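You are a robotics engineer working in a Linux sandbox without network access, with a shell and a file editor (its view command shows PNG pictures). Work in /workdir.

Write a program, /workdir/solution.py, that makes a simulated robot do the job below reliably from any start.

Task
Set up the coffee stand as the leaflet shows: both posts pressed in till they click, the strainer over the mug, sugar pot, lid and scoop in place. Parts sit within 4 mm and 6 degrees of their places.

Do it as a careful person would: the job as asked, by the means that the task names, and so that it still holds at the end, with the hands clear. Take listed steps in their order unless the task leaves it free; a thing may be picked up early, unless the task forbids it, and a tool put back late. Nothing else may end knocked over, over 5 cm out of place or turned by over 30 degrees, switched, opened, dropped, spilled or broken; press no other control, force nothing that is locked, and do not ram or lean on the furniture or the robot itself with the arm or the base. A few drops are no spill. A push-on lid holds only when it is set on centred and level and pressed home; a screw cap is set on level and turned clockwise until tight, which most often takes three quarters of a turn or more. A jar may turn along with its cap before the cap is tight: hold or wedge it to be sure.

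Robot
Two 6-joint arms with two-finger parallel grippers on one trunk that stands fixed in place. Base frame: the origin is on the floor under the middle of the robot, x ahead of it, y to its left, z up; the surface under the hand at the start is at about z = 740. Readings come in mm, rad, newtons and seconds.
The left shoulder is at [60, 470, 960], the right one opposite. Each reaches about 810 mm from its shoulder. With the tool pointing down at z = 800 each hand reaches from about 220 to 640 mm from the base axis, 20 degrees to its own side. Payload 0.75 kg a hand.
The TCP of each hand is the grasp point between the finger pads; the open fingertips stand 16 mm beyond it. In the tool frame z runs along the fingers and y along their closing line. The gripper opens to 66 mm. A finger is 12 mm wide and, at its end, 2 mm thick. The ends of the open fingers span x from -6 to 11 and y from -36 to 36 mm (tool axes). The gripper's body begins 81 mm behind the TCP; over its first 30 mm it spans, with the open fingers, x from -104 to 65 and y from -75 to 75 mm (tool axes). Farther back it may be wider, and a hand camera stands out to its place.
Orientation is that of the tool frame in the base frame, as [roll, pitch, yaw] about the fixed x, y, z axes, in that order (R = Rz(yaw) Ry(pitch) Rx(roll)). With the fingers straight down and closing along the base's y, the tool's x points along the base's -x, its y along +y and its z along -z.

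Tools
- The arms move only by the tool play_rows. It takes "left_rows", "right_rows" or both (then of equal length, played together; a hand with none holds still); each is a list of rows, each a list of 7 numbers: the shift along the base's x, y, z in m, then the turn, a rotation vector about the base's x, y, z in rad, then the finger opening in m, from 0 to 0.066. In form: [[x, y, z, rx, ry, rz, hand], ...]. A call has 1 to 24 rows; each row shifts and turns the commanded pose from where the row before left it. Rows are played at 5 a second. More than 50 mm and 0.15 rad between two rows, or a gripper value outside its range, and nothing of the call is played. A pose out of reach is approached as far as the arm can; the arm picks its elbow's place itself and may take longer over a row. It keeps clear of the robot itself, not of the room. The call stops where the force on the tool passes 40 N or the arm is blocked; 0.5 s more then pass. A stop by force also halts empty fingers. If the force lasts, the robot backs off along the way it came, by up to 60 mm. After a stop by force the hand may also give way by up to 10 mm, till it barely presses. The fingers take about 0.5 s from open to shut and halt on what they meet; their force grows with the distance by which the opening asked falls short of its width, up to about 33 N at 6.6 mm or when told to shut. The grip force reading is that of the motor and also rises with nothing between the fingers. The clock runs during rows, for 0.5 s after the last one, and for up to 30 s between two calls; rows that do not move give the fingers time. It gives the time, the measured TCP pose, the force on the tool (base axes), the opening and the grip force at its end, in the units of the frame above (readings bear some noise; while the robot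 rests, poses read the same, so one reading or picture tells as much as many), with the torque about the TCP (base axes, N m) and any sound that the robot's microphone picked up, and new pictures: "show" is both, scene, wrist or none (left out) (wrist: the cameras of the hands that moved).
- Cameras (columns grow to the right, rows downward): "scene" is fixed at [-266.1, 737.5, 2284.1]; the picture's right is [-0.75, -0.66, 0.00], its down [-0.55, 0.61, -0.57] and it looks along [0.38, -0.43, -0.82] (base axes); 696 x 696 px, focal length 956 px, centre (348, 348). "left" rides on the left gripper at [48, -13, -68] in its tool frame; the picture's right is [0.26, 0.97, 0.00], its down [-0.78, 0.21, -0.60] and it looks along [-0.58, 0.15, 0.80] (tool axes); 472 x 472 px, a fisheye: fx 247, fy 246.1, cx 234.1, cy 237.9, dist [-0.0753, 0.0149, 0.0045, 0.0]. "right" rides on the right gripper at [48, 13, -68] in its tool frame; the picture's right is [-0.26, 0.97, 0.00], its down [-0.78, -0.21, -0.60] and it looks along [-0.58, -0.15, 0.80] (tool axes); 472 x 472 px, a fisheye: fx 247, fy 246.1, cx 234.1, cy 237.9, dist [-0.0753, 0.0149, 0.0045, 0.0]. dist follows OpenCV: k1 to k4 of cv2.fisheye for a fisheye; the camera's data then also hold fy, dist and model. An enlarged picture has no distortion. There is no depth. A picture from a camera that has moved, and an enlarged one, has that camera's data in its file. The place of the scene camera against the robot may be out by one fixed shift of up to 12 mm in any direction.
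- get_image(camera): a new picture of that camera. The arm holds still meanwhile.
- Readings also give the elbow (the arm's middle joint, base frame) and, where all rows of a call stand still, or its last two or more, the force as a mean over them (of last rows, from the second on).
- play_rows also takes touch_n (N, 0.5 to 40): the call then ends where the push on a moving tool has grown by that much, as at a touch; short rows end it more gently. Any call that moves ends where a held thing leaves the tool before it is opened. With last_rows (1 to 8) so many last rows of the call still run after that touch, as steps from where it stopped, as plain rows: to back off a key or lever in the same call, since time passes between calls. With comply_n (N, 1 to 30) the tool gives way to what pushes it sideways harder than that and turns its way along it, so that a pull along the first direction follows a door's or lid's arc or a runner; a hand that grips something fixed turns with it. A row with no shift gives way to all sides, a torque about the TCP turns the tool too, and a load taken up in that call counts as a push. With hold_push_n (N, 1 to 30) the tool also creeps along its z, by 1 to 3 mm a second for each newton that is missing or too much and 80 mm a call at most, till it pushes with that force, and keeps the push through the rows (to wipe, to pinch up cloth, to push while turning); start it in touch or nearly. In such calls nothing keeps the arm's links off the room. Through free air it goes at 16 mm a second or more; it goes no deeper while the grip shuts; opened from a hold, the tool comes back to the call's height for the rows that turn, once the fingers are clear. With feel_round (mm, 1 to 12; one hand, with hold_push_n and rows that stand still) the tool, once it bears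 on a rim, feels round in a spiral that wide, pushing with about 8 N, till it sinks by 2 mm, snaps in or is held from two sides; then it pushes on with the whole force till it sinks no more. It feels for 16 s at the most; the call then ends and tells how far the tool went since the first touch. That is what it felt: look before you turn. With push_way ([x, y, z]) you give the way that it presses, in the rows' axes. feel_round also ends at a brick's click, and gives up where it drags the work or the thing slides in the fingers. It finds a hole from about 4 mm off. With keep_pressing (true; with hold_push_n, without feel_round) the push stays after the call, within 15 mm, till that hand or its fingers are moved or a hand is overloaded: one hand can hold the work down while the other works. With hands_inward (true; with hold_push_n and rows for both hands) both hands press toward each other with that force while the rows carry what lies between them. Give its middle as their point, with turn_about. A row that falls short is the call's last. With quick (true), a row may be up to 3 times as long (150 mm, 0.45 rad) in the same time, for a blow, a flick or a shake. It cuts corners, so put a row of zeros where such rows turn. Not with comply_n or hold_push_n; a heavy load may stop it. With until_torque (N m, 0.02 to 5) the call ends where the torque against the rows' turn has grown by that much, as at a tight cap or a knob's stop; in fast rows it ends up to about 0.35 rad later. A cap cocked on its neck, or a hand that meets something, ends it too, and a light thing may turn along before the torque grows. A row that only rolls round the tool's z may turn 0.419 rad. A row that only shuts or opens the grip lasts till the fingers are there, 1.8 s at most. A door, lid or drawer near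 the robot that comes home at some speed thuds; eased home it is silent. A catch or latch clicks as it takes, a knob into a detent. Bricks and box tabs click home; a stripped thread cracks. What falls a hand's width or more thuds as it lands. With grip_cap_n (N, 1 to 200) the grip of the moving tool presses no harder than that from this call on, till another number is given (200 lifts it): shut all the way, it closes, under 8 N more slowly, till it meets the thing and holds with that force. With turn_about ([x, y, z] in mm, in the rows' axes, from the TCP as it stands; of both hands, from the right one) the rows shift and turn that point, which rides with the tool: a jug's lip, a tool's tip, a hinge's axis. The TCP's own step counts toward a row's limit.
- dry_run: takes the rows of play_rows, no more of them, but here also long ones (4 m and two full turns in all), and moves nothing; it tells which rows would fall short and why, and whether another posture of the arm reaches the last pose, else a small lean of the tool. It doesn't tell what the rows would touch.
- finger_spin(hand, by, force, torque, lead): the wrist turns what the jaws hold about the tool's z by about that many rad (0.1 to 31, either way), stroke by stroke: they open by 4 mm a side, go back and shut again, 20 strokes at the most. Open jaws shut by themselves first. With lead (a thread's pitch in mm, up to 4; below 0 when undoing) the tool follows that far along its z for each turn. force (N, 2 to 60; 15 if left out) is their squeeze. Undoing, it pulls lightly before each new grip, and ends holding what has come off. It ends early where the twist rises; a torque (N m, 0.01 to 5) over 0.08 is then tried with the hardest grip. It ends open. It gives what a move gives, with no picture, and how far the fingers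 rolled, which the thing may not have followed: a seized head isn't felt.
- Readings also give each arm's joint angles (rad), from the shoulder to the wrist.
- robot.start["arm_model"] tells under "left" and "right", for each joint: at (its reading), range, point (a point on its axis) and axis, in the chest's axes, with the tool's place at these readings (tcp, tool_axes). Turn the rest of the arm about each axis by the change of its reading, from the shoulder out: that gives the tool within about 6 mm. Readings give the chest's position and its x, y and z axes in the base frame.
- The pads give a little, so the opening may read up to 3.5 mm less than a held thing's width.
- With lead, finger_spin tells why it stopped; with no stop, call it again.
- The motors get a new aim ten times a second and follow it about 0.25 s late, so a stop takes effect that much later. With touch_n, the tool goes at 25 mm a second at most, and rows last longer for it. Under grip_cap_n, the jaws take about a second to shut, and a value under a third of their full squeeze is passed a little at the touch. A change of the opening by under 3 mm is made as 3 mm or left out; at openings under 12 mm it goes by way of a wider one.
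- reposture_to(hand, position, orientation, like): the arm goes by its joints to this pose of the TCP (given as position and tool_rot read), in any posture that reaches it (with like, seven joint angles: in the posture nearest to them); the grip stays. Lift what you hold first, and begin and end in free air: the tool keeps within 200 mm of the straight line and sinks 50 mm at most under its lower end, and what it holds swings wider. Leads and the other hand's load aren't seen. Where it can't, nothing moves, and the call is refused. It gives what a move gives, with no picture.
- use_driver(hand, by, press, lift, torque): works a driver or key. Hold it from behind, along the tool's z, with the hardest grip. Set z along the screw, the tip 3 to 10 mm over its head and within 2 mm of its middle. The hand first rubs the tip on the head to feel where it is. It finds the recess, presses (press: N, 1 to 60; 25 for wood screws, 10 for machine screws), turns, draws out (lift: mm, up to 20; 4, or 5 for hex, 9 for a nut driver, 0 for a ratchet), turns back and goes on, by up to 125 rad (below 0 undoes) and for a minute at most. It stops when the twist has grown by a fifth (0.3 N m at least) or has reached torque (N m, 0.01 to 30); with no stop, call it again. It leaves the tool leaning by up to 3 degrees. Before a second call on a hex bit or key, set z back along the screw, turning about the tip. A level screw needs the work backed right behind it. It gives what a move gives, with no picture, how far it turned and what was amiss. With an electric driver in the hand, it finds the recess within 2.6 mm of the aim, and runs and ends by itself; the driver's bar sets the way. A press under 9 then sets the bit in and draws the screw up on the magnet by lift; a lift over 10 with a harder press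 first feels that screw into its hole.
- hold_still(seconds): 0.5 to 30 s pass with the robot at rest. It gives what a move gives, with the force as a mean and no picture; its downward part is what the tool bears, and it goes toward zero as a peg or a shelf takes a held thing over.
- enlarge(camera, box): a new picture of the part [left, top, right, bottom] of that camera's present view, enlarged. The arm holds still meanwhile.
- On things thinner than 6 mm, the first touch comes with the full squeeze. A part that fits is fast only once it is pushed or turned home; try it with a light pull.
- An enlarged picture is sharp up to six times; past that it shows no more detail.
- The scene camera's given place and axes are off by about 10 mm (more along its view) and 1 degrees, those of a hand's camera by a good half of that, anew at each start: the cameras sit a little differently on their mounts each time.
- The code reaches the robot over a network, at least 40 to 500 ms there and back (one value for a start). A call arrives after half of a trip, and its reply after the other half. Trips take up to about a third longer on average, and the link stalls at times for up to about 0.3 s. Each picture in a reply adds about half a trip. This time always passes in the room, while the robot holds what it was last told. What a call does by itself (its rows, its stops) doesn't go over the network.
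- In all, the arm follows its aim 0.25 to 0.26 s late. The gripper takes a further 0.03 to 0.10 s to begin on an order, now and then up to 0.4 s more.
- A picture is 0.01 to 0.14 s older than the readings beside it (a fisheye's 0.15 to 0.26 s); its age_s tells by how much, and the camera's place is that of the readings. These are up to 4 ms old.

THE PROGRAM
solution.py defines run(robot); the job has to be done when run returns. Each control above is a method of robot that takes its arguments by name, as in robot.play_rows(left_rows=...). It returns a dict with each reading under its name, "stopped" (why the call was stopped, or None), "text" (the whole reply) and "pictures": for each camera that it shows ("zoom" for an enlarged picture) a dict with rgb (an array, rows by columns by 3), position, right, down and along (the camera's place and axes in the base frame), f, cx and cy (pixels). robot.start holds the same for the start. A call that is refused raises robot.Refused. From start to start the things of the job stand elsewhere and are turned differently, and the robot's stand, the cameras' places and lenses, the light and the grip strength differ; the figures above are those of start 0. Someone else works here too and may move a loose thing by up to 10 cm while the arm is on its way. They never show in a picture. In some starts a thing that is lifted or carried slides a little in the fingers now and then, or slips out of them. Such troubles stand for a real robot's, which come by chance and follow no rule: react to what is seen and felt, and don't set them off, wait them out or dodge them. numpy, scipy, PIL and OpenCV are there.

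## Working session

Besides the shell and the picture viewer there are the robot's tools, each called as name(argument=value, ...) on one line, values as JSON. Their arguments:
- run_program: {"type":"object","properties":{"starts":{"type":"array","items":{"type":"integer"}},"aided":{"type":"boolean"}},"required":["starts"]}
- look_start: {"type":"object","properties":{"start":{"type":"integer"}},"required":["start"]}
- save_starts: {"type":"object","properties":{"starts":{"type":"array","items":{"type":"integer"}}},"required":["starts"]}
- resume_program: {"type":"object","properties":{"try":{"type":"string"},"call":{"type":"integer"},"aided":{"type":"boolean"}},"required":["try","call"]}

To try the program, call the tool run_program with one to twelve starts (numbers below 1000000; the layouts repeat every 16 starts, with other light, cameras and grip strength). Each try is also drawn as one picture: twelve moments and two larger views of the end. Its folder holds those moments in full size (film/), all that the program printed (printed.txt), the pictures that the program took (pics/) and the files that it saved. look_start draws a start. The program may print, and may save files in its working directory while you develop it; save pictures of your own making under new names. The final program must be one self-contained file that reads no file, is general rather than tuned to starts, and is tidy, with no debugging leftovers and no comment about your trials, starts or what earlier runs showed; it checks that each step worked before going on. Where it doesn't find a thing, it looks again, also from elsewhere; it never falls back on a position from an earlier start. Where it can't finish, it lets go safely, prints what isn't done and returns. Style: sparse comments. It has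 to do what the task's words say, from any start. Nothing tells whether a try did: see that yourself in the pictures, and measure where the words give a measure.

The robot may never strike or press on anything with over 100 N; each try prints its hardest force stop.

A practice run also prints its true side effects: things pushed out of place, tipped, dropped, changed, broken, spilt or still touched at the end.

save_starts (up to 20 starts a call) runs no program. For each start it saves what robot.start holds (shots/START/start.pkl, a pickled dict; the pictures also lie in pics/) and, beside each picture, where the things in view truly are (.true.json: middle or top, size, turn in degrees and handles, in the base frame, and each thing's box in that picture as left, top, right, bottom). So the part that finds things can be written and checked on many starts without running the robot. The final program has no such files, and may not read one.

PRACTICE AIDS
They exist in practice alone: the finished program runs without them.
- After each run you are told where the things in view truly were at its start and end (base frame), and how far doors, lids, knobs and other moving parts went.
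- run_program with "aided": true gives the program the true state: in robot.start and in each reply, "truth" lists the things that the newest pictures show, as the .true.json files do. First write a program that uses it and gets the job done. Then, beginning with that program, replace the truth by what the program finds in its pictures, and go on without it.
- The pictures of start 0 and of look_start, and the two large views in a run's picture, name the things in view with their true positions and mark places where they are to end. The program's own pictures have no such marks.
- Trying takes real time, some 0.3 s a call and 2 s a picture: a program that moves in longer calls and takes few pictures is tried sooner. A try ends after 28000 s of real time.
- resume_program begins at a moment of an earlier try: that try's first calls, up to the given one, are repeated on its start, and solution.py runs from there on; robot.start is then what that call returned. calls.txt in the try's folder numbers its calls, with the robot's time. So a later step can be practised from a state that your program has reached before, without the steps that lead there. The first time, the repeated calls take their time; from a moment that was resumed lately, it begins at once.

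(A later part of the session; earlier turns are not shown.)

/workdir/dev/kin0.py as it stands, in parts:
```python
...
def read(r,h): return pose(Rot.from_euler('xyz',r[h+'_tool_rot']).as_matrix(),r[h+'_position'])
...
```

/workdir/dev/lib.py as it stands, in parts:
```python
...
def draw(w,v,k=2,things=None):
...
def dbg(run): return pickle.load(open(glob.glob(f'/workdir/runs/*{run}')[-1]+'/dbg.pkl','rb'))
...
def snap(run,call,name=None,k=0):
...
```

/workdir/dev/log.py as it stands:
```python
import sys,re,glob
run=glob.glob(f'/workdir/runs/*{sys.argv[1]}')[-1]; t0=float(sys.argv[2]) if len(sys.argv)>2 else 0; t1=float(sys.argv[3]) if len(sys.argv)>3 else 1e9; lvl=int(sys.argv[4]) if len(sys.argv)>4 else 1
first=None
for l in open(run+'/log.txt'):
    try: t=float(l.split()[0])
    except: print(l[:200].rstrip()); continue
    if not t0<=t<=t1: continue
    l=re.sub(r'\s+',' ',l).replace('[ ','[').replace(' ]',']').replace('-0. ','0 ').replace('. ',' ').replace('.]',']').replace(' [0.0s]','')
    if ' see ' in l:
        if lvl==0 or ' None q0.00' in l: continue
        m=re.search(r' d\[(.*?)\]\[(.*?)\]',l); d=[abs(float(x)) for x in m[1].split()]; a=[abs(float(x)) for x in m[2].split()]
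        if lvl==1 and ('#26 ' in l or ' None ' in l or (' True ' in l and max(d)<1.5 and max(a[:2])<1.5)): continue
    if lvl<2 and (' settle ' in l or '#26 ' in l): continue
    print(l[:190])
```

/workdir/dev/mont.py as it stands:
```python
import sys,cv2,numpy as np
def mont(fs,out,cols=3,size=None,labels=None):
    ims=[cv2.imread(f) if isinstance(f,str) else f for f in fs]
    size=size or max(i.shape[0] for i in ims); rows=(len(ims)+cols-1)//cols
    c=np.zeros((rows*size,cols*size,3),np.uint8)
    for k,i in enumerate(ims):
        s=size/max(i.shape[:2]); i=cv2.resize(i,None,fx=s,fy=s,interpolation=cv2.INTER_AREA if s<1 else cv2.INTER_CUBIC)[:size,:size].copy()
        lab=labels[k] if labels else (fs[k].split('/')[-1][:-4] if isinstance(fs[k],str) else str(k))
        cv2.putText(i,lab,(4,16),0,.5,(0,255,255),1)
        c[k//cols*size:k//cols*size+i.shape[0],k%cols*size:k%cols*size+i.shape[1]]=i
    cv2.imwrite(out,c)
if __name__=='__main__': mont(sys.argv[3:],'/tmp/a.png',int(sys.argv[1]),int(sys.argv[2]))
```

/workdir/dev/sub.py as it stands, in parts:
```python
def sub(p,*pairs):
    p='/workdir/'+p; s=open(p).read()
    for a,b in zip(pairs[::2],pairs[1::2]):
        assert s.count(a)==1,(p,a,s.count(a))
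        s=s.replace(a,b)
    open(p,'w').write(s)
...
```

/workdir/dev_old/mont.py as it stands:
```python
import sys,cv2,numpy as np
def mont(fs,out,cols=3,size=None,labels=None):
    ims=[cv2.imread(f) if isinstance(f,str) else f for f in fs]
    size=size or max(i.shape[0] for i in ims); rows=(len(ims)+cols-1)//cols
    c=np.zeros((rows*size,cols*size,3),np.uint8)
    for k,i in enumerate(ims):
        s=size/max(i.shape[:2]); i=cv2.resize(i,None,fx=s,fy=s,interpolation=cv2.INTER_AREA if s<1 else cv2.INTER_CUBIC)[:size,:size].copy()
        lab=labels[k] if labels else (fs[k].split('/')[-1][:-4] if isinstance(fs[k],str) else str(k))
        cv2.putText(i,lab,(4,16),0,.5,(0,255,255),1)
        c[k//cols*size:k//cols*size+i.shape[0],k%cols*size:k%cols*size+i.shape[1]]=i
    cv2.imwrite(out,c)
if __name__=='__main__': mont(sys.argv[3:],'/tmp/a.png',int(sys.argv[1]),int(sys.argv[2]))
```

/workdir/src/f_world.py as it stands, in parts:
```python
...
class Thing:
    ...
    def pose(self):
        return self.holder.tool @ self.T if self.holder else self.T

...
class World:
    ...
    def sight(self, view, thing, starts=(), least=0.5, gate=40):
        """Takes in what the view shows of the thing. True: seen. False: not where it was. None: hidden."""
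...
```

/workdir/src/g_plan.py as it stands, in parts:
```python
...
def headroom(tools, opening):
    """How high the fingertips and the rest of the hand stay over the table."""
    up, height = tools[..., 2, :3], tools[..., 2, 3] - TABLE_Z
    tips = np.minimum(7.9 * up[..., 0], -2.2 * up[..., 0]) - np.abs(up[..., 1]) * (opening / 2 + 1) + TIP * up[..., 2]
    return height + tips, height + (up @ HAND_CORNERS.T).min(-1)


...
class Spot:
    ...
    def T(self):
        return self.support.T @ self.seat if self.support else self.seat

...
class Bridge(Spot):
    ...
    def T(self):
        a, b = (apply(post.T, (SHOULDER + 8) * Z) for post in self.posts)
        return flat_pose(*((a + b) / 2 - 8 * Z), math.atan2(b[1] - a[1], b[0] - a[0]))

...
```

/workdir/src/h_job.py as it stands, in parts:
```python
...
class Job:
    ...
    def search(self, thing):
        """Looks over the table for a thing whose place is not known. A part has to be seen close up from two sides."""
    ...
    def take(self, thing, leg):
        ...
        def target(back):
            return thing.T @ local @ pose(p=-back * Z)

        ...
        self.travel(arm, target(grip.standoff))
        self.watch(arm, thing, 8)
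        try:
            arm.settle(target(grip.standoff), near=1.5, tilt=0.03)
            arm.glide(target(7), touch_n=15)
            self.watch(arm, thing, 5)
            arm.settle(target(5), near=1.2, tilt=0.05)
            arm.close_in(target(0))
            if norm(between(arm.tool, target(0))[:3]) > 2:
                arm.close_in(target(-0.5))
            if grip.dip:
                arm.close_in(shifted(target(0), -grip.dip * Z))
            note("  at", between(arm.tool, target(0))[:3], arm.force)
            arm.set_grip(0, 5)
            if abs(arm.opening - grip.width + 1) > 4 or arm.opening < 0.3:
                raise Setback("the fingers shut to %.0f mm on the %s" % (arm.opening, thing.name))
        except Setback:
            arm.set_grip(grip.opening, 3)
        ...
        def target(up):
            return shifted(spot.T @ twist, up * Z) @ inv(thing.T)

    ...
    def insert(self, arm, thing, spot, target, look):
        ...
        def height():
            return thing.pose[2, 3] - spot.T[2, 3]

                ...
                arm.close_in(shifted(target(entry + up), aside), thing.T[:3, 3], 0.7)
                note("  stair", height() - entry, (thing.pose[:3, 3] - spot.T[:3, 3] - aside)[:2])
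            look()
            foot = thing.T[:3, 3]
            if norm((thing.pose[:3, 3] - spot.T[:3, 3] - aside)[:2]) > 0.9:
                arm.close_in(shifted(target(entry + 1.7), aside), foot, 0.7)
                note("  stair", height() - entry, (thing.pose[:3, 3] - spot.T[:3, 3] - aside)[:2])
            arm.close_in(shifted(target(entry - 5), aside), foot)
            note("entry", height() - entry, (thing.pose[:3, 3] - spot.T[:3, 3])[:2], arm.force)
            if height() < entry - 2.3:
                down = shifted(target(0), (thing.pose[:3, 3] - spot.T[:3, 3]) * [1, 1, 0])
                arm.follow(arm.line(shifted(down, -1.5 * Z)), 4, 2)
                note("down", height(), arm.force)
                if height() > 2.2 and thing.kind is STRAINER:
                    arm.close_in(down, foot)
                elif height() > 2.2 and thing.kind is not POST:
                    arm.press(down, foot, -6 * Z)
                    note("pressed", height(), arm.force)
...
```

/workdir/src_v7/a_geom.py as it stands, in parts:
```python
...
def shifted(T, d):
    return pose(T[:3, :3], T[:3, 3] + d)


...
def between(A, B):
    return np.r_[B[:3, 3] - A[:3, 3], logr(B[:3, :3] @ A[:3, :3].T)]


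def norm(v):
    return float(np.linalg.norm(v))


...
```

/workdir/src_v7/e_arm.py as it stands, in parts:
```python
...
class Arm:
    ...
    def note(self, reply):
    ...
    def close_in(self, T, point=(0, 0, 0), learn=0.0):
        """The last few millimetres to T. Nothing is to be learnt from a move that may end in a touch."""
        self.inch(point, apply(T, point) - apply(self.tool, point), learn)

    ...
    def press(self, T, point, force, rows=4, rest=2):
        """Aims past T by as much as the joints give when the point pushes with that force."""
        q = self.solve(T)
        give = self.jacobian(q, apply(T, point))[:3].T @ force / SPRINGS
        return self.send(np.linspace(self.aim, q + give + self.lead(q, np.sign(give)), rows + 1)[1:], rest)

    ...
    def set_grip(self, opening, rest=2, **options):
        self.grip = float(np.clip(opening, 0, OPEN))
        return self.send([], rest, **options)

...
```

run_program(starts=[93,109,125,141,94,126,142], aided=true)

```text
start 93: the program ran to its end; ended at 255 s after 107 calls; force stops 0; side effects: none; picture: runs/021_start93/film.png
truly, at the start (base frame, mm): stand base middle [591.0, 184.0, 752.0], turned -92.0 degrees; coffee scoop middle [726.0, 435.0, 746.0], turned -172.0 degrees; enamel mug middle [405.0, -96.0, 768.0], turned -145.0 degrees; sugar pot middle [558.0, -189.0, 763.0], turned 157.0 degrees; sugar pot lid middle [571.0, -269.0, 753.0], turned -77.0 degrees; ring yoke middle [309.0, 121.0, 746.0], turned 103.0 degrees; flannel strainer middle [522.0, -63.0, 796.0], turned 3.0 degrees; turned post middle [567.0, 481.0, 827.0], turned -83.0 degrees; turned post middle [574.0, 421.0, 827.0], turned -83.0 degrees; strainer beaker middle [521.0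, -39.0, 780.0], turned -67.0 degrees
truly, at the end (base frame, mm): stand base middle [591.0, 184.0, 752.0], turned -93.0 degrees; coffee scoop middle [623.0, 98.0, 800.0], turned -92.0 degrees; enamel mug middle [405.0, -96.0, 768.0], turned -145.0 degrees; sugar pot middle [558.0, -189.0, 763.0], turned 157.0 degrees; sugar pot lid middle [571.0, -269.0, 753.0], turned -77.0 degrees; ring yoke middle [309.0, 121.0, 746.0], turned 103.0 degrees; flannel strainer middle [522.0, -63.0, 796.0], turned 3.0 degrees; turned post middle [567.0, 481.0, 827.0], turned -83.0 degrees; turned post middle [574.0, 421.0, 827.0], turned -83.0 degrees; yoke rest middle [465.0, 400.0, 746.0], turned -90.0 degrees

start 109: the program ran to its end; ended at 311 s after 173 calls; force stops 0; side effects: none; picture: runs/021_start109/film.png
truly, at the start (base frame, mm): stand base middle [591.0, 184.0, 752.0], turned -92.0 degrees; coffee scoop middle [726.0, 435.0, 746.0], turned -172.0 degrees; enamel mug middle [405.0, -96.0, 768.0], turned -145.0 degrees; sugar pot middle [558.0, -189.0, 763.0], turned 157.0 degrees; sugar pot lid middle [571.0, -269.0, 753.0], turned -77.0 degrees; ring yoke middle [309.0, 121.0, 746.0], turned 103.0 degrees; flannel strainer middle [522.0, -63.0, 796.0], turned 3.0 degrees; turned post middle [567.0, 481.0, 827.0], turned -83.0 degrees; turned post middle [574.0, 421.0, 827.0], turned -83.0 degrees; strainer beaker middle [521.0, -39.0, 780.0], turned -67.0 degrees; yoke rest middle [465.0, 400.0, 746.0], turned -90.0 degrees; peg block middle [574.0, 421.0, 751.0], turned -83.0 degrees
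truly, at the end (base frame, mm): stand base middle [590.0, 184.0, 752.0], turned -92.0 degrees; coffee scoop middle [623.0, 98.0, 800.0], turned -92.0 degrees; enamel mug middle [405.0, -96.0, 768.0], turned -145.0 degrees; sugar pot middle [558.0, -189.0, 763.0], turned 157.0 degrees; sugar pot lid middle [571.0, -269.0, 753.0], turned -77.0 degrees; ring yoke middle [309.0, 121.0, 746.0], turned 103.0 degrees; flannel strainer middle [522.0, -63.0, 796.0], turned 3.0 degrees; turned post middle [567.0, 481.0, 827.0], turned -83.0 degrees; turned post middle [574.0, 421.0, 827.0], turned -83.0 degrees; yoke rest middle [465.0, 400.0, 746.0], turned -90.0 degrees

start 125: the program ran to its end; ended at 327 s after 141 calls; force stops 0; side effects: none; picture: runs/021_start125/film.png
truly, at the start (base frame, mm): stand base middle [591.0, 184.0, 752.0], turned -92.0 degrees; coffee scoop middle [726.0, 435.0, 746.0], turned -172.0 degrees; enamel mug middle [405.0, -96.0, 768.0], turned -145.0 degrees; sugar pot middle [558.0, -189.0, 763.0], turned 157.0 degrees; sugar pot lid middle [571.0, -268.0, 753.0], turned -77.0 degrees; ring yoke middle [309.0, 121.0, 746.0], turned 103.0 degrees; flannel strainer middle [522.0, -63.0, 796.0], turned 3.0 degrees; turned post middle [567.0, 481.0, 827.0], turned -83.0 degrees; turned post middle [574.0, 421.0, 827.0], turned -83.0 degrees; strainer beaker middle [521.0, -39.0, 780.0], turned -67.0 degrees; yoke rest middle [465.0, 400.0, 746.0], turned -90.0 degrees; peg block middle [574.0, 421.0, 751.0], turned -83.0 degrees
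truly, at the end (base frame, mm): stand base middle [590.0, 184.0, 752.0], turned -92.0 degrees; coffee scoop middle [622.0, 98.0, 800.0], turned -93.0 degrees; enamel mug middle [405.0, -96.0, 768.0], turned -145.0 degrees; sugar pot middle [558.0, -189.0, 763.0], turned 157.0 degrees; sugar pot lid middle [571.0, -268.0, 753.0], turned -77.0 degrees; ring yoke middle [309.0, 121.0, 746.0], turned 103.0 degrees; flannel strainer middle [522.0, -63.0, 796.0], turned 3.0 degrees; turned post middle [567.0, 481.0, 827.0], turned -83.0 degrees; turned post middle [574.0, 421.0, 827.0], turned -83.0 degrees; yoke rest middle [465.0, 400.0, 746.0], turned -90.0 degrees

start 141: the program ran to its end; ended at 237 s after 111 calls; force stops 0; side effects: none; picture: runs/021_start141/film.png
truly, at the start (base frame, mm): stand base middle [591.0, 184.0, 752.0], turned -92.0 degrees; coffee scoop middle [726.0, 435.0, 746.0], turned -172.0 degrees; enamel mug middle [405.0, -96.0, 768.0], turned -145.0 degrees; sugar pot middle [558.0, -189.0, 763.0], turned 157.0 degrees; sugar pot lid middle [571.0, -268.0, 753.0], turned -77.0 degrees; ring yoke middle [309.0, 121.0, 746.0], turned 103.0 degrees; flannel strainer middle [522.0, -63.0, 796.0], turned 3.0 degrees; turned post middle [567.0, 481.0, 827.0], turned -83.0 degrees; turned post middle [574.0, 421.0, 827.0], turned -83.0 degrees; strainer beaker middle [521.0, -39.0, 780.0], turned -67.0 degrees
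truly, at the end (base frame, mm): stand base middle [591.0, 184.0, 752.0], turned -92.0 degrees; coffee scoop middle [624.0, 97.0, 800.0], turned -93.0 degrees; enamel mug middle [405.0, -96.0, 768.0], turned -145.0 degrees; ring yoke middle [309.0, 121.0, 746.0], turned 103.0 degrees; flannel strainer middle [522.0, -63.0, 796.0], turned 3.0 degrees; turned post middle [567.0, 481.0, 827.0], turned -83.0 degrees; turned post middle [574.0, 421.0, 827.0], turned -83.0 degrees; yoke rest middle [465.0, 400.0, 746.0], turned -90.0 degrees

start 94: the program ran to its end; ended at 172 s after 87 calls; force stops 0; side effects: none; picture: runs/021_start94/film.png
truly, at the start (base frame, mm): stand base middle [449.0, 149.0, 752.0], turned -12.0 degrees; coffee scoop middle [664.0, 436.0, 746.0], turned 171.0 degrees; enamel mug middle [631.0, 136.0, 768.0], turned -16.0 degrees; sugar pot middle [327.0, -13.0, 763.0], turned 117.0 degrees; sugar pot lid middle [424.0, -164.0, 753.0], turned -61.0 degrees; ring yoke middle [306.0, 388.0, 746.0], turned -136.0 degrees; flannel strainer middle [528.0, -33.0, 796.0], turned -56.0 degrees; turned post middle [609.0, 421.0, 827.0], turned -76.0 degrees; turned post middle [623.0, 362.0, 827.0], turned -76.0 degrees; yoke rest middle [465.0, 400.0, 746.0], turned -90.0 degrees; strainer beaker middle [548.0, -20.0, 780.0], turned -126.0 degrees; peg block middle [623.0, 362.0, 751.0], turned -76.0 degrees
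truly, at the end (base frame, mm): stand base middle [449.0, 149.0, 752.0], turned -12.0 degrees; coffee scoop middle [540.0, 166.0, 800.0], turned -12.0 degrees; enamel mug middle [631.0, 136.0, 768.0], turned -16.0 degrees; sugar pot middle [327.0, -13.0, 763.0], turned 117.0 degrees; sugar pot lid middle [424.0, -164.0, 753.0], turned -61.0 degrees; ring yoke middle [306.0, 388.0, 746.0], turned -136.0 degrees; flannel strainer middle [528.0, -33.0, 796.0], turned -56.0 degrees; turned post middle [609.0, 421.0, 827.0], turned -76.0 degrees; turned post middle [623.0, 362.0, 827.0], turned -76.0 degrees; yoke rest middle [465.0, 400.0, 746.0], turned -90.0 degrees

start 126: the program ran to its end; ended at 255 s after 111 calls; force stops 0; side effects: none; picture: runs/021_start126/film.png
truly, at the start (base frame, mm): stand base middle [449.0, 149.0, 752.0], turned -12.0 degrees; coffee scoop middle [664.0, 436.0, 746.0], turned 171.0 degrees; enamel mug middle [631.0, 136.0, 768.0], turned -16.0 degrees; sugar pot middle [327.0, -13.0, 763.0], turned 117.0 degrees; sugar pot lid middle [424.0, -164.0, 753.0], turned -61.0 degrees; ring yoke middle [306.0, 388.0, 746.0], turned -136.0 degrees; flannel strainer middle [528.0, -33.0, 796.0], turned -56.0 degrees; turned post middle [609.0, 421.0, 827.0], turned -76.0 degrees; turned post middle [623.0, 362.0, 827.0], turned -76.0 degrees; strainer beaker middle [548.0, -20.0, 780.0], turned -126.0 degrees
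truly, at the end (base frame, mm): stand base middle [449.0, 149.0, 752.0], turned -12.0 degrees; coffee scoop middle [540.0, 166.0, 800.0], turned -12.0 degrees; enamel mug middle [631.0, 136.0, 768.0], turned -16.0 degrees; sugar pot middle [327.0, -13.0, 763.0], turned 117.0 degrees; sugar pot lid middle [424.0, -164.0, 753.0], turned -61.0 degrees; ring yoke middle [306.0, 388.0, 746.0], turned -136.0 degrees; flannel strainer middle [528.0, -33.0, 796.0], turned -56.0 degrees; turned post middle [609.0, 421.0, 827.0], turned -76.0 degrees; turned post middle [623.0, 362.0, 827.0], turned -76.0 degrees; yoke rest middle [465.0, 400.0, 746.0], turned -90.0 degrees

start 142: the program ran to its end; ended at 267 s after 122 calls; force stops 0; side effects: none; picture: runs/021_start142/film.png
truly, at the start (base frame, mm): stand base middle [449.0, 149.0, 752.0], turned -12.0 degrees; coffee scoop middle [664.0, 436.0, 746.0], turned 171.0 degrees; enamel mug middle [631.0, 136.0, 768.0], turned -16.0 degrees; sugar pot middle [327.0, -13.0, 763.0], turned 117.0 degrees; sugar pot lid middle [424.0, -164.0, 753.0], turned -61.0 degrees; ring yoke middle [306.0, 388.0, 746.0], turned -136.0 degrees; flannel strainer middle [528.0, -33.0, 796.0], turned -56.0 degrees; turned post middle [609.0, 421.0, 827.0], turned -76.0 degrees; turned post middle [623.0, 362.0, 827.0], turned -76.0 degrees; strainer beaker middle [548.0, -20.0, 780.0], turned -126.0 degrees; yoke rest middle [465.0, 400.0, 746.0], turned -90.0 degrees; peg block middle [623.0, 362.0, 751.0], turned -76.0 degrees
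truly, at the end (base frame, mm): stand base middle [449.0, 149.0, 752.0], turned -12.0 degrees; coffee scoop middle [539.0, 167.0, 800.0], turned -12.0 degrees; enamel mug middle [631.0, 136.0, 768.0], turned -16.0 degrees; sugar pot middle [327.0, -13.0, 763.0], turned 117.0 degrees; sugar pot lid middle [424.0, -164.0, 753.0], turned -61.0 degrees; ring yoke middle [306.0, 388.0, 746.0], turned -136.0 degrees; flannel strainer middle [528.0, -33.0, 796.0], turned -56.0 degrees; turned post middle [609.0, 421.0, 827.0], turned -76.0 degrees; turned post middle [623.0, 362.0, 827.0], turned -76.0 degrees; yoke rest middle [465.0, 400.0, 746.0], turned -90.0 degrees
```

```bash
cd /workdir && cat > dev/grips.sh <<'E'
cd /workdir; for r in runs/$1_start*; do [ -f $r/log.txt ] || continue; echo == $r; awk '/ at \[/{at=$4" "$5" "$6} /grip 0/{print substr(plan,1,100), "AT", at, "->", $6; k=1} /SETBACK|STOP|TEXT|REMEDY/{print substr($0,1,150)} /PLAN.*cost/{plan=$0} k>0&&/see scoop\*/{print "     ",substr($0,1,90);k--} / entry /{printf "e"}' $r/log.txt; echo; done
E
sh dev/grips.sh 021
```

```text
== runs/021_start109
  42.4 #26 REMEDY make_room scoop False [20.1s]
  42.4 #26 REMEDY open_route scoop True [20.1s]
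  42.4 #26 PLAN scoop left cost14.0 w12 gc3.4 lean42>62 to base[601.3 276.8 749.7] [3.1s] AT [-1.4 -0.6 -2.9] -> 10.4
        97.7 #41    see scoop* p41 True q1.00 c99 d[ 0.9 -0.2 -1.3][0.3 0.6 0. ] err[4.1 0.9 0.7
e 129.0 #58 PLAN scoop left cost2.5 w30 gc0.3 lean40>41 to base[626.9  98.5 747.8] [0.1s] AT [-0.2 0.4 1.1] -> 25.8
       156.2 #72    see scoop* p72 True q0.89 c164 d[-0.4  0.3  0.4][0.3 0.3 0.1] err[ 4.1 -0.1 
eeeeeeeeee 273.1 #149 SETBACK the scoop does not go in
ee
== runs/021_start125
  46.5 #26 REMEDY make_room scoop False [24.5s]
  46.5 #26 REMEDY open_route scoop True [24.5s]
  46.5 #26 PLAN scoop left cost13.9 w12 gc3.4 lean42>62 to base[600.9 278.8 749.7] [3.0s] AT [-1.7 -0.8 -3.1] -> 10.6
       101.3 #39    see scoop* p39 True q0.99 c101 d[ 1.  -0.3 -1.3][-0.1  0.7 -0.2] err[3.6 3.5
e 156.7 #64 STOP play_rows stopped in row 2 (left hand): the force on the tool changed by as much as was asked; the commanded pose now lies on the row'
 160.8 #66 SETBACK the left arm stopped: stopped in row 2 (left hand): the force on the tool changed by as much as was asked; the commanded pose now l
 167.7 #67 TEXT left hand out of reach, approached as far as the arm can: row 19 (row 19: the arm is stretched; short by 2.0 mm and 0.122 rad)
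 167.7 #67 SETBACK the left arm stopped: out of reach
 167.7 #67 PLAN scoop left cost5.4 w12 gc0.3 lean34>34 to base[625.1  94.5 747.7] [2.1s] AT [0.5 0.6 0.5] -> 10.8
       199.2 #82    see scoop* p82 True q0.87 c147 d[-0.7  0.  -0.1][ 0.1  0.8 -1.8] err[ 3.6 -1
e 230.4 #98 PLAN scoop left cost1.0 w12 gc0.0 lean39>39 to base[626.4  96.5 747.6] [0.0s] AT [0.2 0.8 1.4] -> 10.6
       265.9 #115    see scoop* p115 True q0.93 c141 d[-0.5 -0.3  0.2][-0.4  0.6 -0.2] err[ 1.9 
e
== runs/021_start126
  49.5 #26 PLAN scoop left cost7.8 w12 gc2.0 lean29>29 to None[395.  243.1 746. ] [4.2s] AT [-2.9 -0.6 -3.7] -> 0.0
 100.4 #39 SETBACK the fingers shut to 0 mm on the scoop
 106.0 #43 SETBACK the scoop lies elsewhere
 106.0 #43 PLAN scoop left cost11.8 w30 gc6.0 lean41>60 to base[538.9 169.3 747.7] [2.6s] AT [-1.4 0.4 -0.6] -> 27.4
       142.5 #60    see scoop* p60 True q0.97 c96 d[ 1.9 -1.  -1.2][1.3 2.8 0.6] err[-1.9  3.  -
e 184.6 #77 PLAN scoop left cost0.5 w30 gc0.3 lean10>10 to base[538.4 169.4 747.9] [0.0s] AT [ 0.3 -0.1 -> 27.4
       221.8 #94    see scoop* p94 True q0.95 c220 d[ 1.7 -1.3 -0.1][-0.8 -1.1  0.1] err[-0.6  2
e
== runs/021_start141
  41.4 #26 REMEDY make_room scoop False [20.1s]
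  41.4 #26 REMEDY open_route scoop True [20.1s]
  41.4 #26 PLAN scoop left cost16.1 w12 gc3.4 lean33>33 to None[394. 290. 746.] [4.1s] AT [-1.9 -0.3 -3.3] -> 10.5
        95.9 #40    see scoop* p40 True q0.99 c117 d[ 0.4 -0.5 -0.7][ 0.  -0.5 -0.2] err[3.9 8. 
 118.2 #49 PLAN scoop left cost6.7 w12 gc0.4 lean37>55 to base[597.  168.1 749.4] [1.2s] AT [-0.9 -0. -1.1] -> 10.6
       140.6 #62    see scoop* p62 True q0.99 c116 d[-0.2 -0.4  1.7][3.  1.7 0.9] err[ 6.4  3.8 
e 172.8 #79 PLAN scoop left cost2.0 w12 gc0.3 lean44>44 to base[631.1 104.7 748.2] [0.1s] AT [-0.3 -0.8 -0.6] -> 10.5
       198.4 #92    see scoop* p92 True q0.82 c98 d[ 0.3 -0.6 -0.1][-0.9 -0.2 -0.1] err[ 6.4  6.
e
== runs/021_start142
  46.6 #26 PLAN scoop left cost7.8 w12 gc2.0 lean29>29 to None[395.  243.1 746. ] [4.4s] AT [-0.4 -1.2 -2.6] -> 0.0
 102.7 #42 SETBACK the fingers shut to 0 mm on the scoop
 108.0 #46 SETBACK the scoop lies elsewhere
 108.0 #46 PLAN scoop left cost11.6 w30 gc6.0 lean41>60 to base[539.4 168.9 747.8] [2.4s] AT [-1. -0.3 -0.3] -> 27.4
       146.3 #64    see scoop* p64 True q0.97 c98 d[ 0.5 -1.  -3.7][ 2.7  3.  -0.1] err[-1.6  2.
e 187.1 #81 PLAN scoop left cost0.5 w30 gc0.3 lean10>10 to base[538.8 169.2 747.8] [0.0s] AT [ 0.9 -0.4 -> 27.1
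       222.1 #97    see scoop* p97 True q0.96 c227 d[ 1.4 -0.6  0.1][-0.  -0.8  0. ] err[-0.3  2
ee
== runs/021_start93
  49.5 #26 REMEDY make_room scoop False [23.2s]
  49.5 #26 REMEDY open_route scoop True [23.2s]
  49.5 #26 PLAN scoop left cost15.8 w12 gc3.2 lean32>32 to None[394. 290. 746.] [3.5s] AT [-1.2 0. -2.3] -> 10.7
       104.5 #39    see scoop* p39 True q0.97 c112 d[ 1.3  0.6 -1. ][0.  0.1 0.9] err[4.1 1.  0.
 129.9 #48 PLAN scoop left cost6.7 w12 gc0.4 lean37>55 to base[594.3 163.  749.5] [1.8s] AT [ 0. 0.5 -> 10.7
       155.2 #60    see scoop* p60 True q1.00 c121 d[-0.5  0.3 -0. ][-0.1  0.5  0.4] err[ 4.4  1
e 187.8 #76 PLAN scoop left cost1.2 w12 gc0.3 lean34>34 to base[627.7  99.  747.8] [0.0s] AT [-1.1 0.2 0.5] -> 10.5
       217.0 #89    see scoop* p89 True q0.76 c154 d[-0.1  0.7  0.3][0.3 0.9 4. ] err[4.5 1.1 0.
e
== runs/021_start94
  39.6 #26 PLAN scoop left cost11.4 w30 gc6.0 lean41>60 to base[539.2 168.9 747.8] [4.3s] AT [-2.1 0.1 -0.2] -> 26.9
        84.9 #40    see scoop* p40 True q0.96 c94 d[ 1.5 -2.4 -0.3][ 0.  -0.3  0. ] err[-1.8  2.
e 120.5 #57 PLAN scoop left cost0.5 w30 gc0.3 lean10>10 to base[538.5 169.3 747.9] [0.0s] AT [-0.2 -0.2 -0.8] -> 27.5
       146.1 #70    see scoop* p70 True q0.97 c219 d[ 0.6 -0.9  0.2][-0.5 -0.4 -0. ] err[-0.6  1
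e
```

```bash
cd /workdir && export OMP_NUM_THREADS=1 OPENBLAS_NUM_THREADS=1 && python3 dev/log.py 021_start109 150 200 2 | cut -c1-190; python3 - <<'E'
exec(open('dev/lib.py').read())
S=dbg('021_start109'); c=[s[0] for s in S['snaps'] if s[1]=='scoop' and s[0]>70][:6]; print(c)
ims=[]
for k in c:
    w,v,t=snap('021_start109',k,'scoop',-1); w.sight(v,t); w.sight(v,w.base); ims.append(draw(w,v,2,[t,w.base]))
mont(ims,'/tmp/a.png',3,520,list(map(str,c)))
E
```

```text
 151.9 #69 at [-0.2 0.4 1.1] [-10.4 1.2 0.9] 
 153.8 #70 grip 0 -> 25.8 f[-6.2 0.9 1.3] 
 156.2 #72 see scoop* p72 True q0.89 c164 d[-0.4 0.3 0.4][0.3 0.3 0.1] err[4.1 -0.1 0.5] true[594.0, 276.0, 827.0] yaw164/164 tilt1/1 
 156.2 #72 PLAN scoop left cost0.6 w30 gc0.0 lean41>41 to base[627.3 97.9 747.7] 
 163.7 #75 see scoop* p75 True q0.96 c106 d[-0.2 0.1 -0.1][0 0.1 0.1] err[5.7 0.2 0.8] true[621.0, 99.0, 857.0] yaw-92/-92 tilt0/1 
 163.7 #75 see base p75 True q1.00 c72 d[0.9 0.9 0.6][-0.1 -0.1 0] err[5.3 0.5 -0] true[590.0, 184.0, 752.0] yaw-92/-93 tilt0/0 
 163.7 #76 see scoop* p76 True q0.94 c115 d[-0.1 0 -0][0 0 0] err[4.9 -0.4 0.4] true[621.0, 99.0, 857.0] yaw-92/-92 tilt0/1 
 163.7 #76 see base p76 True q1.00 c96 d[-0.4 0.1 0.4][0.1 -0.1 0.1] err[4.9 0.6 0.1] true[590.0, 184.0, 752.0] yaw-92/-92 tilt0/0 
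 166.6 #77 settle [1.6 -0.3 2.3][0.1 -0.3 0.2] f[0.7 -1.2 2.1] 
 166.6 #78 see scoop* p78 True q0.92 c110 d[-0.1 0 -0][0 0 0.1] err[5.6 0.4 -0.6] true[620.0, 98.0, 823.0] yaw-92/-92 tilt0/0 
 166.6 #78 see base p78 True q0.99 c117 d[-0.1 0.2 -0.1][0.1 0 0.1] err[4.7 0.8 -0] true[590.0, 184.0, 752.0] yaw-92/-92 tilt0/0 
 168.6 #79 stair 5.5 [1.7 0.6] 
 170.4 #80 stair 0.5 [-0.9 0.7] 
 170.4 #81 see scoop* p81 True q0.92 c107 d[0 0 -0][0 0 0.1] err[5.7 0.9 -0.5] true[621.0, 98.0, 817.0] yaw-92/-92 tilt0/0 
 170.4 #81 see base p81 True q0.99 c122 d[0 0.2 0.1][0 0 0] err[4.7 1 0.1] true[590.0, 184.0, 752.0] yaw-92/-92 tilt0/0 
 172.3 #82 stair 1.9 [0.4 -0.1] 
 174.3 #83 entry -1.8 [0.9 -0.2] [-4.6 3.9 1.8] 
 176.5 #84 settle [-1.7 0.1 -0.8][0.4 0.2 -0.4] f[9 -7.5 -2.7] 
 176.5 #85 see scoop* p85 True q0.91 c106 d[0 0 -0][0 0 0] err[5 -0.1 -0.4] true[624.0, 99.0, 826.0] yaw-92/-92 tilt1/0 
 176.5 #85 see base p85 True q1.00 c115 d[0.1 -0.2 -0.2][0 0 -0] err[4.8 0.8 -0.1] true[590.0, 184.0, 752.0] yaw-92/-92 tilt0/0 
 178.7 #86 stair 2.5 [-1.7 0.8] 
 180.3 #87 stair 4.1 [0.5 0.4] 
 180.3 #88 see scoop* p88 True q0.92 c107 d[0 0 -0][0 0 0] err[5.9 0.9 0.4] true[622.0, 98.0, 820.0] yaw-92/-92 tilt1/0 
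 180.3 #88 see base p88 True q0.99 c117 d[0.1 0.1 0.4][0 0 0] err[4.9 1 0.2] true[590.0, 184.0, 752.0] yaw-92/-92 tilt0/0 
 182.9 #89 entry -1.0 [0.9 -1.3] [-7.1 6.2 2.1] 
 186.9 #91 settle [0.2 0.8 -0.7][0.2 0 -0.2] f[9.9 -8.5 -2.3] 
 186.9 #92 see scoop* p92 True q0.92 c106 d[0 0 -0][0 0 -0] err[5.5 1 -0.6] true[620.0, 97.0, 826.0] yaw-92/-92 tilt1/0 
 186.9 #92 see base p92 True q1.00 c115 d[-0.3 0 -0.4][0 0 -0] err[4.6 1 -0.1] true[590.0, 184.0, 752.0] yaw-92/-92 tilt0/0 
 189.2 #93 stair 7.1 [0 -1] 
 191.1 #94 stair 4.0 [1.3 0.4] 
 191.1 #95 see scoop* p95 True q0.92 c107 d[0 0 0][0 0 0] err[5.1 1.1 -0.1] true[622.0, 98.0, 820.0] yaw-92/-92 tilt0/0 
 191.1 #95 see base p95 True q0.99 c119 d[0 0.1 0.3][0 0 0] err[4.6 1.1 0.2] true[590.0, 184.0, 752.0] yaw-92/-92 tilt0/0 
 193.1 #96 stair -0.4 [-0.9 1.4] 
 194.9 #97 entry -1.6 [-0.7 -0.6] [-7.3 6.9 2] 
 197.2 #98 settle [2.1 0.6 -0.4][0.2 -0.3 -0.2] f[8.1 -6.7 -3.1] 
 197.2 #99 see scoop* p99 True q0.91 c106 d[0 0 0][0 0 0] err[4.7 0.5 -0.6] true[622.0, 98.0, 826.0] yaw-92/-92 tilt1/0 
 197.2 #99 see base p99 True q1.00 c113 d[-0.1 -0.2 -0.4][0 0 -0] err[4.4 1 -0.2] true[590.0, 184.0, 752.0] yaw-92/-92 tilt0/0 
 199.3 #100 stair 4.3 [-0.9 -0.3] 
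[72, 75, 76, 78, 81, 85]
```

View /tmp/a.png

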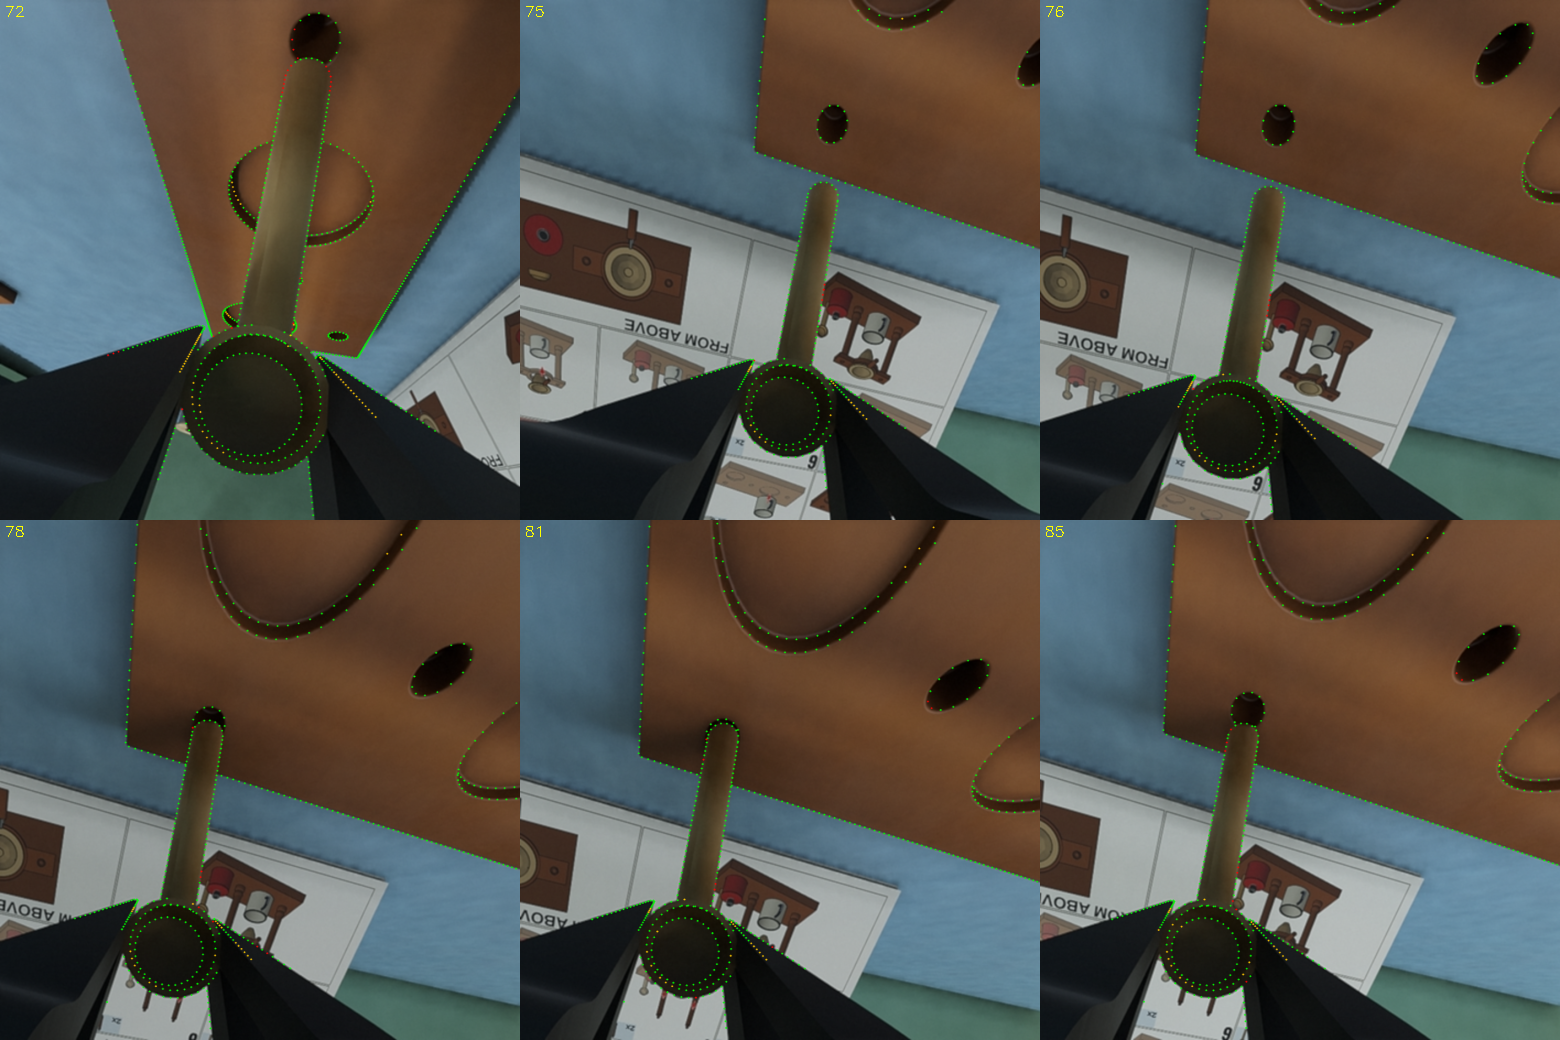

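```bash
cd /workdir && python3 dev/log.py 021_start109 200 320 2 | grep -v "see base\|settle" | grep -B2 "entry\|down\|seen" | grep -v "^--" | cut -c1-170 | tail -50; grep -h " entry " runs/01[89]_*/log.txt runs/02*/log.txt | awk '{print int($4*2+100.5)/2-50}' | sort -n | uniq -c
```

```text
 201.0 #101 stair 3.6 [0.5 -0.5] 
 201.0 #102 see scoop* p102 True q0.91 c107 d[0 0 0][0 0 0] err[5.3 0.5 -0.7] true[624.0, 98.0, 820.0] yaw-92/-92 tilt0/0 
 203.4 #103 entry -0.4 [3.2 -1.4] [-5.4 4.3 2.8] 
 211.4 #109 see scoop* p109 True q0.89 c111 d[0 0 0][0 0 0] err[5 1.1 -0.3] true[621.0, 101.0, 816.0] yaw-92/-92 tilt0/1 
 213.6 #110 stair 1.5 [1.4 0] 
 215.6 #111 entry -1.1 [1.9 -0.2] [0.4 -0.5 2.1] 
 221.9 #115 stair 3.1 [-0.3 -0.4] 
 221.9 #116 see scoop* p116 True q0.93 c107 d[0 0 0][0 0 0] err[5.1 1.2 -0.1] true[622.0, 96.0, 819.0] yaw-92/-92 tilt1/1 
 224.3 #117 entry -1.9 [1.6 -1] [-9 8.3 3.6] 
 232.3 #123 see scoop* p123 True q0.93 c108 d[-0.1 0 0][0 0.1 0] err[5.8 0.8 -0.1] true[618.0, 95.0, 819.0] yaw-93/-93 tilt0/0 
 234.2 #124 stair 0.6 [0.2 0.3] 
 236.1 #125 entry -0.3 [-3.1 -0.9] [-5.7 4.6 3.5] 
 244.1 #130 stair 2.7 [0.8 0.2] 
 244.1 #131 see scoop* p131 True q0.90 c107 d[0 0 0][0 0 0] err[5 0.5 -0.3] true[626.0, 99.0, 819.0] yaw-92/-92 tilt1/0 
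 246.5 #132 entry -0.5 [5.7 -1] [-7.1 6.2 3.3] 
 254.6 #137 stair 3.9 [0.8 -0.4] 
 254.6 #138 see scoop* p138 True q0.92 c106 d[0 0 0][0 0 0] err[5.1 1 0.1] true[622.0, 100.0, 820.0] yaw-92/-92 tilt0/0 
 257.1 #139 entry -0.8 [0.3 1.8] [-8.4 7.2 3.1] 
 265.0 #145 see scoop* p145 True q0.93 c105 d[0 0 0][0 0 -0] err[4.8 1 -0.8] true[621.0, 95.0, 817.0] yaw-93/-93 tilt0/0 
 267.0 #146 stair 0.6 [-0.8 0.5] 
 268.9 #147 entry -0.3 [1.3 -2.8] [-8 6.4 2.9] 
 284.4 #156 stair 1.2 [0 -0.1] 
 284.4 #157 see scoop* p157 True q0.91 c106 d[0 0 0][0 0 0] err[5 1.9 -0.2] true[622.0, 97.0, 818.0] yaw-92/-92 tilt0/1 
 286.8 #158 entry -1.9 [-0.2 -0.6] [-7.2 6.1 1.7] 
 292.8 #163 see scoop* p163 True q0.91 c105 d[0 0 0][0 0 0] err[5.4 1.6 -0.5] true[623.0, 96.0, 823.0] yaw-92/-92 tilt0/0 
 295.0 #164 stair -0.5 [-1.5 1.6] 
 296.8 #165 entry -5.1 [0.2 1] [-7.8 7.2 1.2] 
 299.0 #166 down -0.6 [2.8 -3.3 6.4] 
 300.0 #168 see scoop* p168 True q0.92 c69 d[0 0 0][0 0 0] err[5.2 1.8 -0.4] true[622.0, 98.0, 800.0] yaw-92/-92 tilt1/0 
 300.0 #168 seen [0.1 0.5 0 0.2 -0.1 -0.2] 
      1 -9
      1 -8
      4 -7.5
      7 -7
      7 -6.5
     17 -6
     27 -5.5
     42 -5
     30 -4.5
     34 -4
     30 -3.5
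     11 -3
     16 -2.5
     27 -2
     18 -1.5
     19 -1
     26 -0.5
     11 0
     23 0.5
     12 1
      2 1.5
      3 2
      1 2.5
      1 3
```

```bash
cd /workdir && python3 - <<'E'
import re,glob,collections
H=collections.defaultdict(list)
for f in sorted(glob.glob('runs/01[89]_*/log.txt')+glob.glob('runs/02*/log.txt')):
    cur=None
    for l in open(f):
        m=re.search(r'PLAN (\w+) \w+ cost',l)
        if m: cur=m[1].split('_')[0]
        m=re.search(r' entry (-?[\d.]+) \[ *(-?[\d.]+) +(-?[\d.]+) *\]',l)
        if m: H[cur].append(tuple(map(float,m.groups())))
for k,v in H.items():
    print(k,len(v),'in',sum(x[0]<-2.3 for x in v),'failed',sorted(round(x[0],1) for x in v if x[0]>=-2.3))
E
```

```text
mug 29 in 21 failed [-2.1, -1.4, 1.4, 1.9, 2.0, 2.2, 2.4, 2.8]
pot 28 in 20 failed [-2.1, -2.0, -1.9, -1.8, -1.8, -1.6, -0.9, -0.7]
lid 21 in 20 failed [-1.8]
scoop 132 in 59 failed [-2.3, -2.1, -1.9, -1.9, -1.8, -1.8, -1.6, -1.6, -1.6, -1.4, -1.4, -1.4, -1.4, -1.4, -1.2, -1.2, -1.1, -1.1, -1.0, -1.0, -1.0, -0.8, -0.7, -0.7, -0.7, -0.7, -0.6, -0.6, -0.6, -0.5, -0.5, -0.5, -0.5, -0.4, -0.3, -0.3, -0.3, -0.2, -0.1, 0.0, 0.0, 0.1, 0.2, 0.3, 0.3, 0.4, 0.4, 0.4, 0.4, 0.4, 0.4, 0.5, 0.5, 0.6, 0.6, 0.6, 0.6, 0.7, 0.7, 0.7, 0.7, 0.7, 0.8, 0.8, 0.8, 0.9, 0.9, 0.9, 1.0, 1.1, 1.1, 1.2, 1.2]
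post 58 in 50 failed [-2.1, -2.0, -1.8, -1.8, -1.0, -0.5, 0.3, 0.9]
yoke 70 in 26 failed [-2.2, -2.2, -2.1, -2.0, -2.0, -1.9, -1.9, -1.9, -1.8, -1.8, -1.6, -1.6, -1.6, -1.4, -1.3, -1.3, -1.3, -1.3, -1.2, -1.1, -1.0, -1.0, -1.0, -0.9, -0.9, -0.9, -0.8, -0.7, -0.6, -0.4, -0.4, -0.4, -0.4, -0.3, -0.3, -0.2, -0.2, -0.1, 0.1, 0.2, 0.3, 0.3, 0.4, 1.5]
strainer 32 in 30 failed [-1.8, -0.3]
```

```bash
cd /workdir && export OMP_NUM_THREADS=1 OPENBLAS_NUM_THREADS=1 && python3 - <<'E'
exec(open('dev/sub.py').read())
sub('src/h_job.py','''            note("entry", height() - entry, (thing.pose[:3, 3] - spot.T[:3, 3])[:2], arm.force)
''','''            if -2.3 <= height() - entry < -0.9:
                note("  nudge", height() - entry)
                arm.press(shifted(target(entry - 5), aside), foot, -3 * Z, 2, 3)
            note("entry", height() - entry, (thing.pose[:3, 3] - spot.T[:3, 3])[:2], arm.force)
''','''            if norm(between(arm.tool, target(0))[:3]) > 2:
''','''            if headroom(target(0), grip.opening)[0] < -1:  # a tipped hand has room to sink only when half shut
                arm.set_grip(grip.width + 3, 3)
            if norm(between(arm.tool, target(0))[:3]) > 2 or arm.grip < grip.opening:
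''')
E
sed -n 1,95p src/e_arm.py; sh dev/mk.sh
```

```text
# ---------------------------------------------------------------- the arms

UPPER, CRANK, FORE, HAND = math.hypot(60, 300), math.atan2(60, 300), 300.0, 199.7
LOW = np.array([-2.9, -1.7, 0.42, -2.6, 0.25, -2.9])
HIGH = np.array([2.9, 1.17, 2.95, 2.6, 2.13, 2.9])
PARK = np.array([-0.1, -0.3, 1.6, 0, 1.84, 0])
SPRINGS = np.array([130, 265, 220, 100, 130, 100]) * 1000.0
OPEN = 66.0
METRES = np.array([1000, 1000, 1000, 1, 1, 1])
CAMERAS = {"left": pose(rotv([-0.5442, -0.4184, 1.2639]), (47.7, -12.7, -67.7)),
           "right": pose(rotv([-0.4485, -0.5823, 1.7589]), (47.6, 12.6, -68.0))}
FISHEYE = np.array([[247, 0, 234.1], [0, 246.1, 237.9], [0, 0, 1]]), np.array([-0.0753, 0.0149, 0.0045, 0])


class Setback(Exception):
    """A step did not go as planned."""


class Replan(Setback):
    """Things are not where the plan took them to be."""


class Lost(Setback):
    """A thing has gone from its place or from the hand."""

    def __init__(self, thing):
        super().__init__("the %s is not where it was" % thing.name)
        self.thing = thing


def camera_of(picture):
    U, _, V = np.linalg.svd(np.array([picture["right"], picture["down"], picture["along"]]).T)
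    return pose(U @ V, picture["position"])


class Arm:
    """One arm. Joint vectors are as the motors read them; tool_at and solve give and take true poses."""

    def __init__(self, robot, side):
        self.robot, self.side = robot, side
        self.sign = -1 if side == "left" else 1
        self.shoulder = np.array([60, -470.0 * self.sign, 960])
        self.offsets, self.camera, self.white = np.zeros(6), CAMERAS[side], np.ones(3)
        self.held, self.grip, self.width = None, OPEN, 0.0
        self.trim, self.way, self.bias = np.zeros((2, 6)), np.zeros(6), np.zeros(6)
        self.note(robot.start)
        self.set_aim(self.q + self.lag(self.q)[0])
        lens = inv(self.read) @ camera_of(robot.start["pictures"][side])
        self.lens = lens if norm(between(lens, self.camera)[:3]) > 2.2 else self.camera

    def frames(self, q):
        """The axes of the six joints, a point on each, and the tool's pose."""
        waist = rot_z(self.sign * q[0])
        elbow = self.shoulder + waist @ rot_y(q[1] + CRANK)[:, 2] * UPPER
        fore = waist @ rot_y(q[1] + q[2])
        wrist = elbow + FORE * fore[:, 2]
        rolled = fore @ rot_z(self.sign * q[3])
        R = rolled @ rot_y(q[4]) @ rot_z(self.sign * q[5])
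        axes = np.array([self.sign * Z, waist[:, 1], waist[:, 1], self.sign * fore[:, 2], rolled[:, 1], self.sign * R[:, 2]])
        return axes, np.array([self.shoulder, self.shoulder, elbow, wrist, wrist, wrist]), pose(R, wrist + HAND * R[:, 2])

    def forward(self, q):
        return self.frames(q)[2]

    def inverse(self, T):
        """Joint angles for one pose or many; NaN where the wrist cannot get there."""
        W = T[..., :3, 3] - HAND * T[..., :3, 2] - self.shoulder
        turn, out = np.arctan2(W[..., 1], W[..., 0]), np.hypot(W[..., 0], W[..., 1])
        far = np.hypot(out, W[..., 2])
        cos = (UPPER ** 2 + far ** 2 - FORE ** 2) / (2 * UPPER * far)
        upper = np.arctan2(out, W[..., 2]) - np.arccos(np.where(np.abs(cos) < 1, cos, np.nan))
        fore = np.arctan2(out - UPPER * np.sin(upper), W[..., 2] - UPPER * np.cos(upper))
        c, s, cf, sf = np.cos(turn), np.sin(turn), np.cos(fore), np.sin(fore)
        M = np.stack([c * cf, s * cf, -sf, -s, c, 0 * c, c * sf, s * sf, cf], -1).reshape(T[..., :3, :3].shape) @ T[..., :3, :3]
        return np.stack([self.sign * turn, upper - CRANK, fore - upper + CRANK,
                         self.sign * np.arctan2(M[..., 1, 2], M[..., 0, 2]), np.arccos(np.clip(M[..., 2, 2], -1, 1)),
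                         self.sign * np.arctan2(M[..., 2, 1], -M[..., 2, 0])], -1)

    def tool_at(self, q):
        return self.forward(q + self.offsets)

    def solve(self, T):
        return self.inverse(T) - self.offsets

    def jacobian(self, q, point):
        axes, origins, _ = self.frames(q + self.offsets)
        return np.vstack([np.cross(axes, point - origins).T, axes.T])

    @property
    def tool(self):
        return self.tool_at(self.q)

    def note(self, reply):
```

```bash
cd /workdir && export OMP_NUM_THREADS=1 OPENBLAS_NUM_THREADS=1 && python3 - <<'E'
exec(open('dev/sub.py').read())
sub('src/h_job.py','''                arm.press(shifted(target(entry - 5), aside), foot, -3 * Z, 2, 3)
''','''                arm.close_in(shifted(target(entry - 9), aside), foot)
''')
E
sh dev/mk.sh
```

```text
(no output)
```

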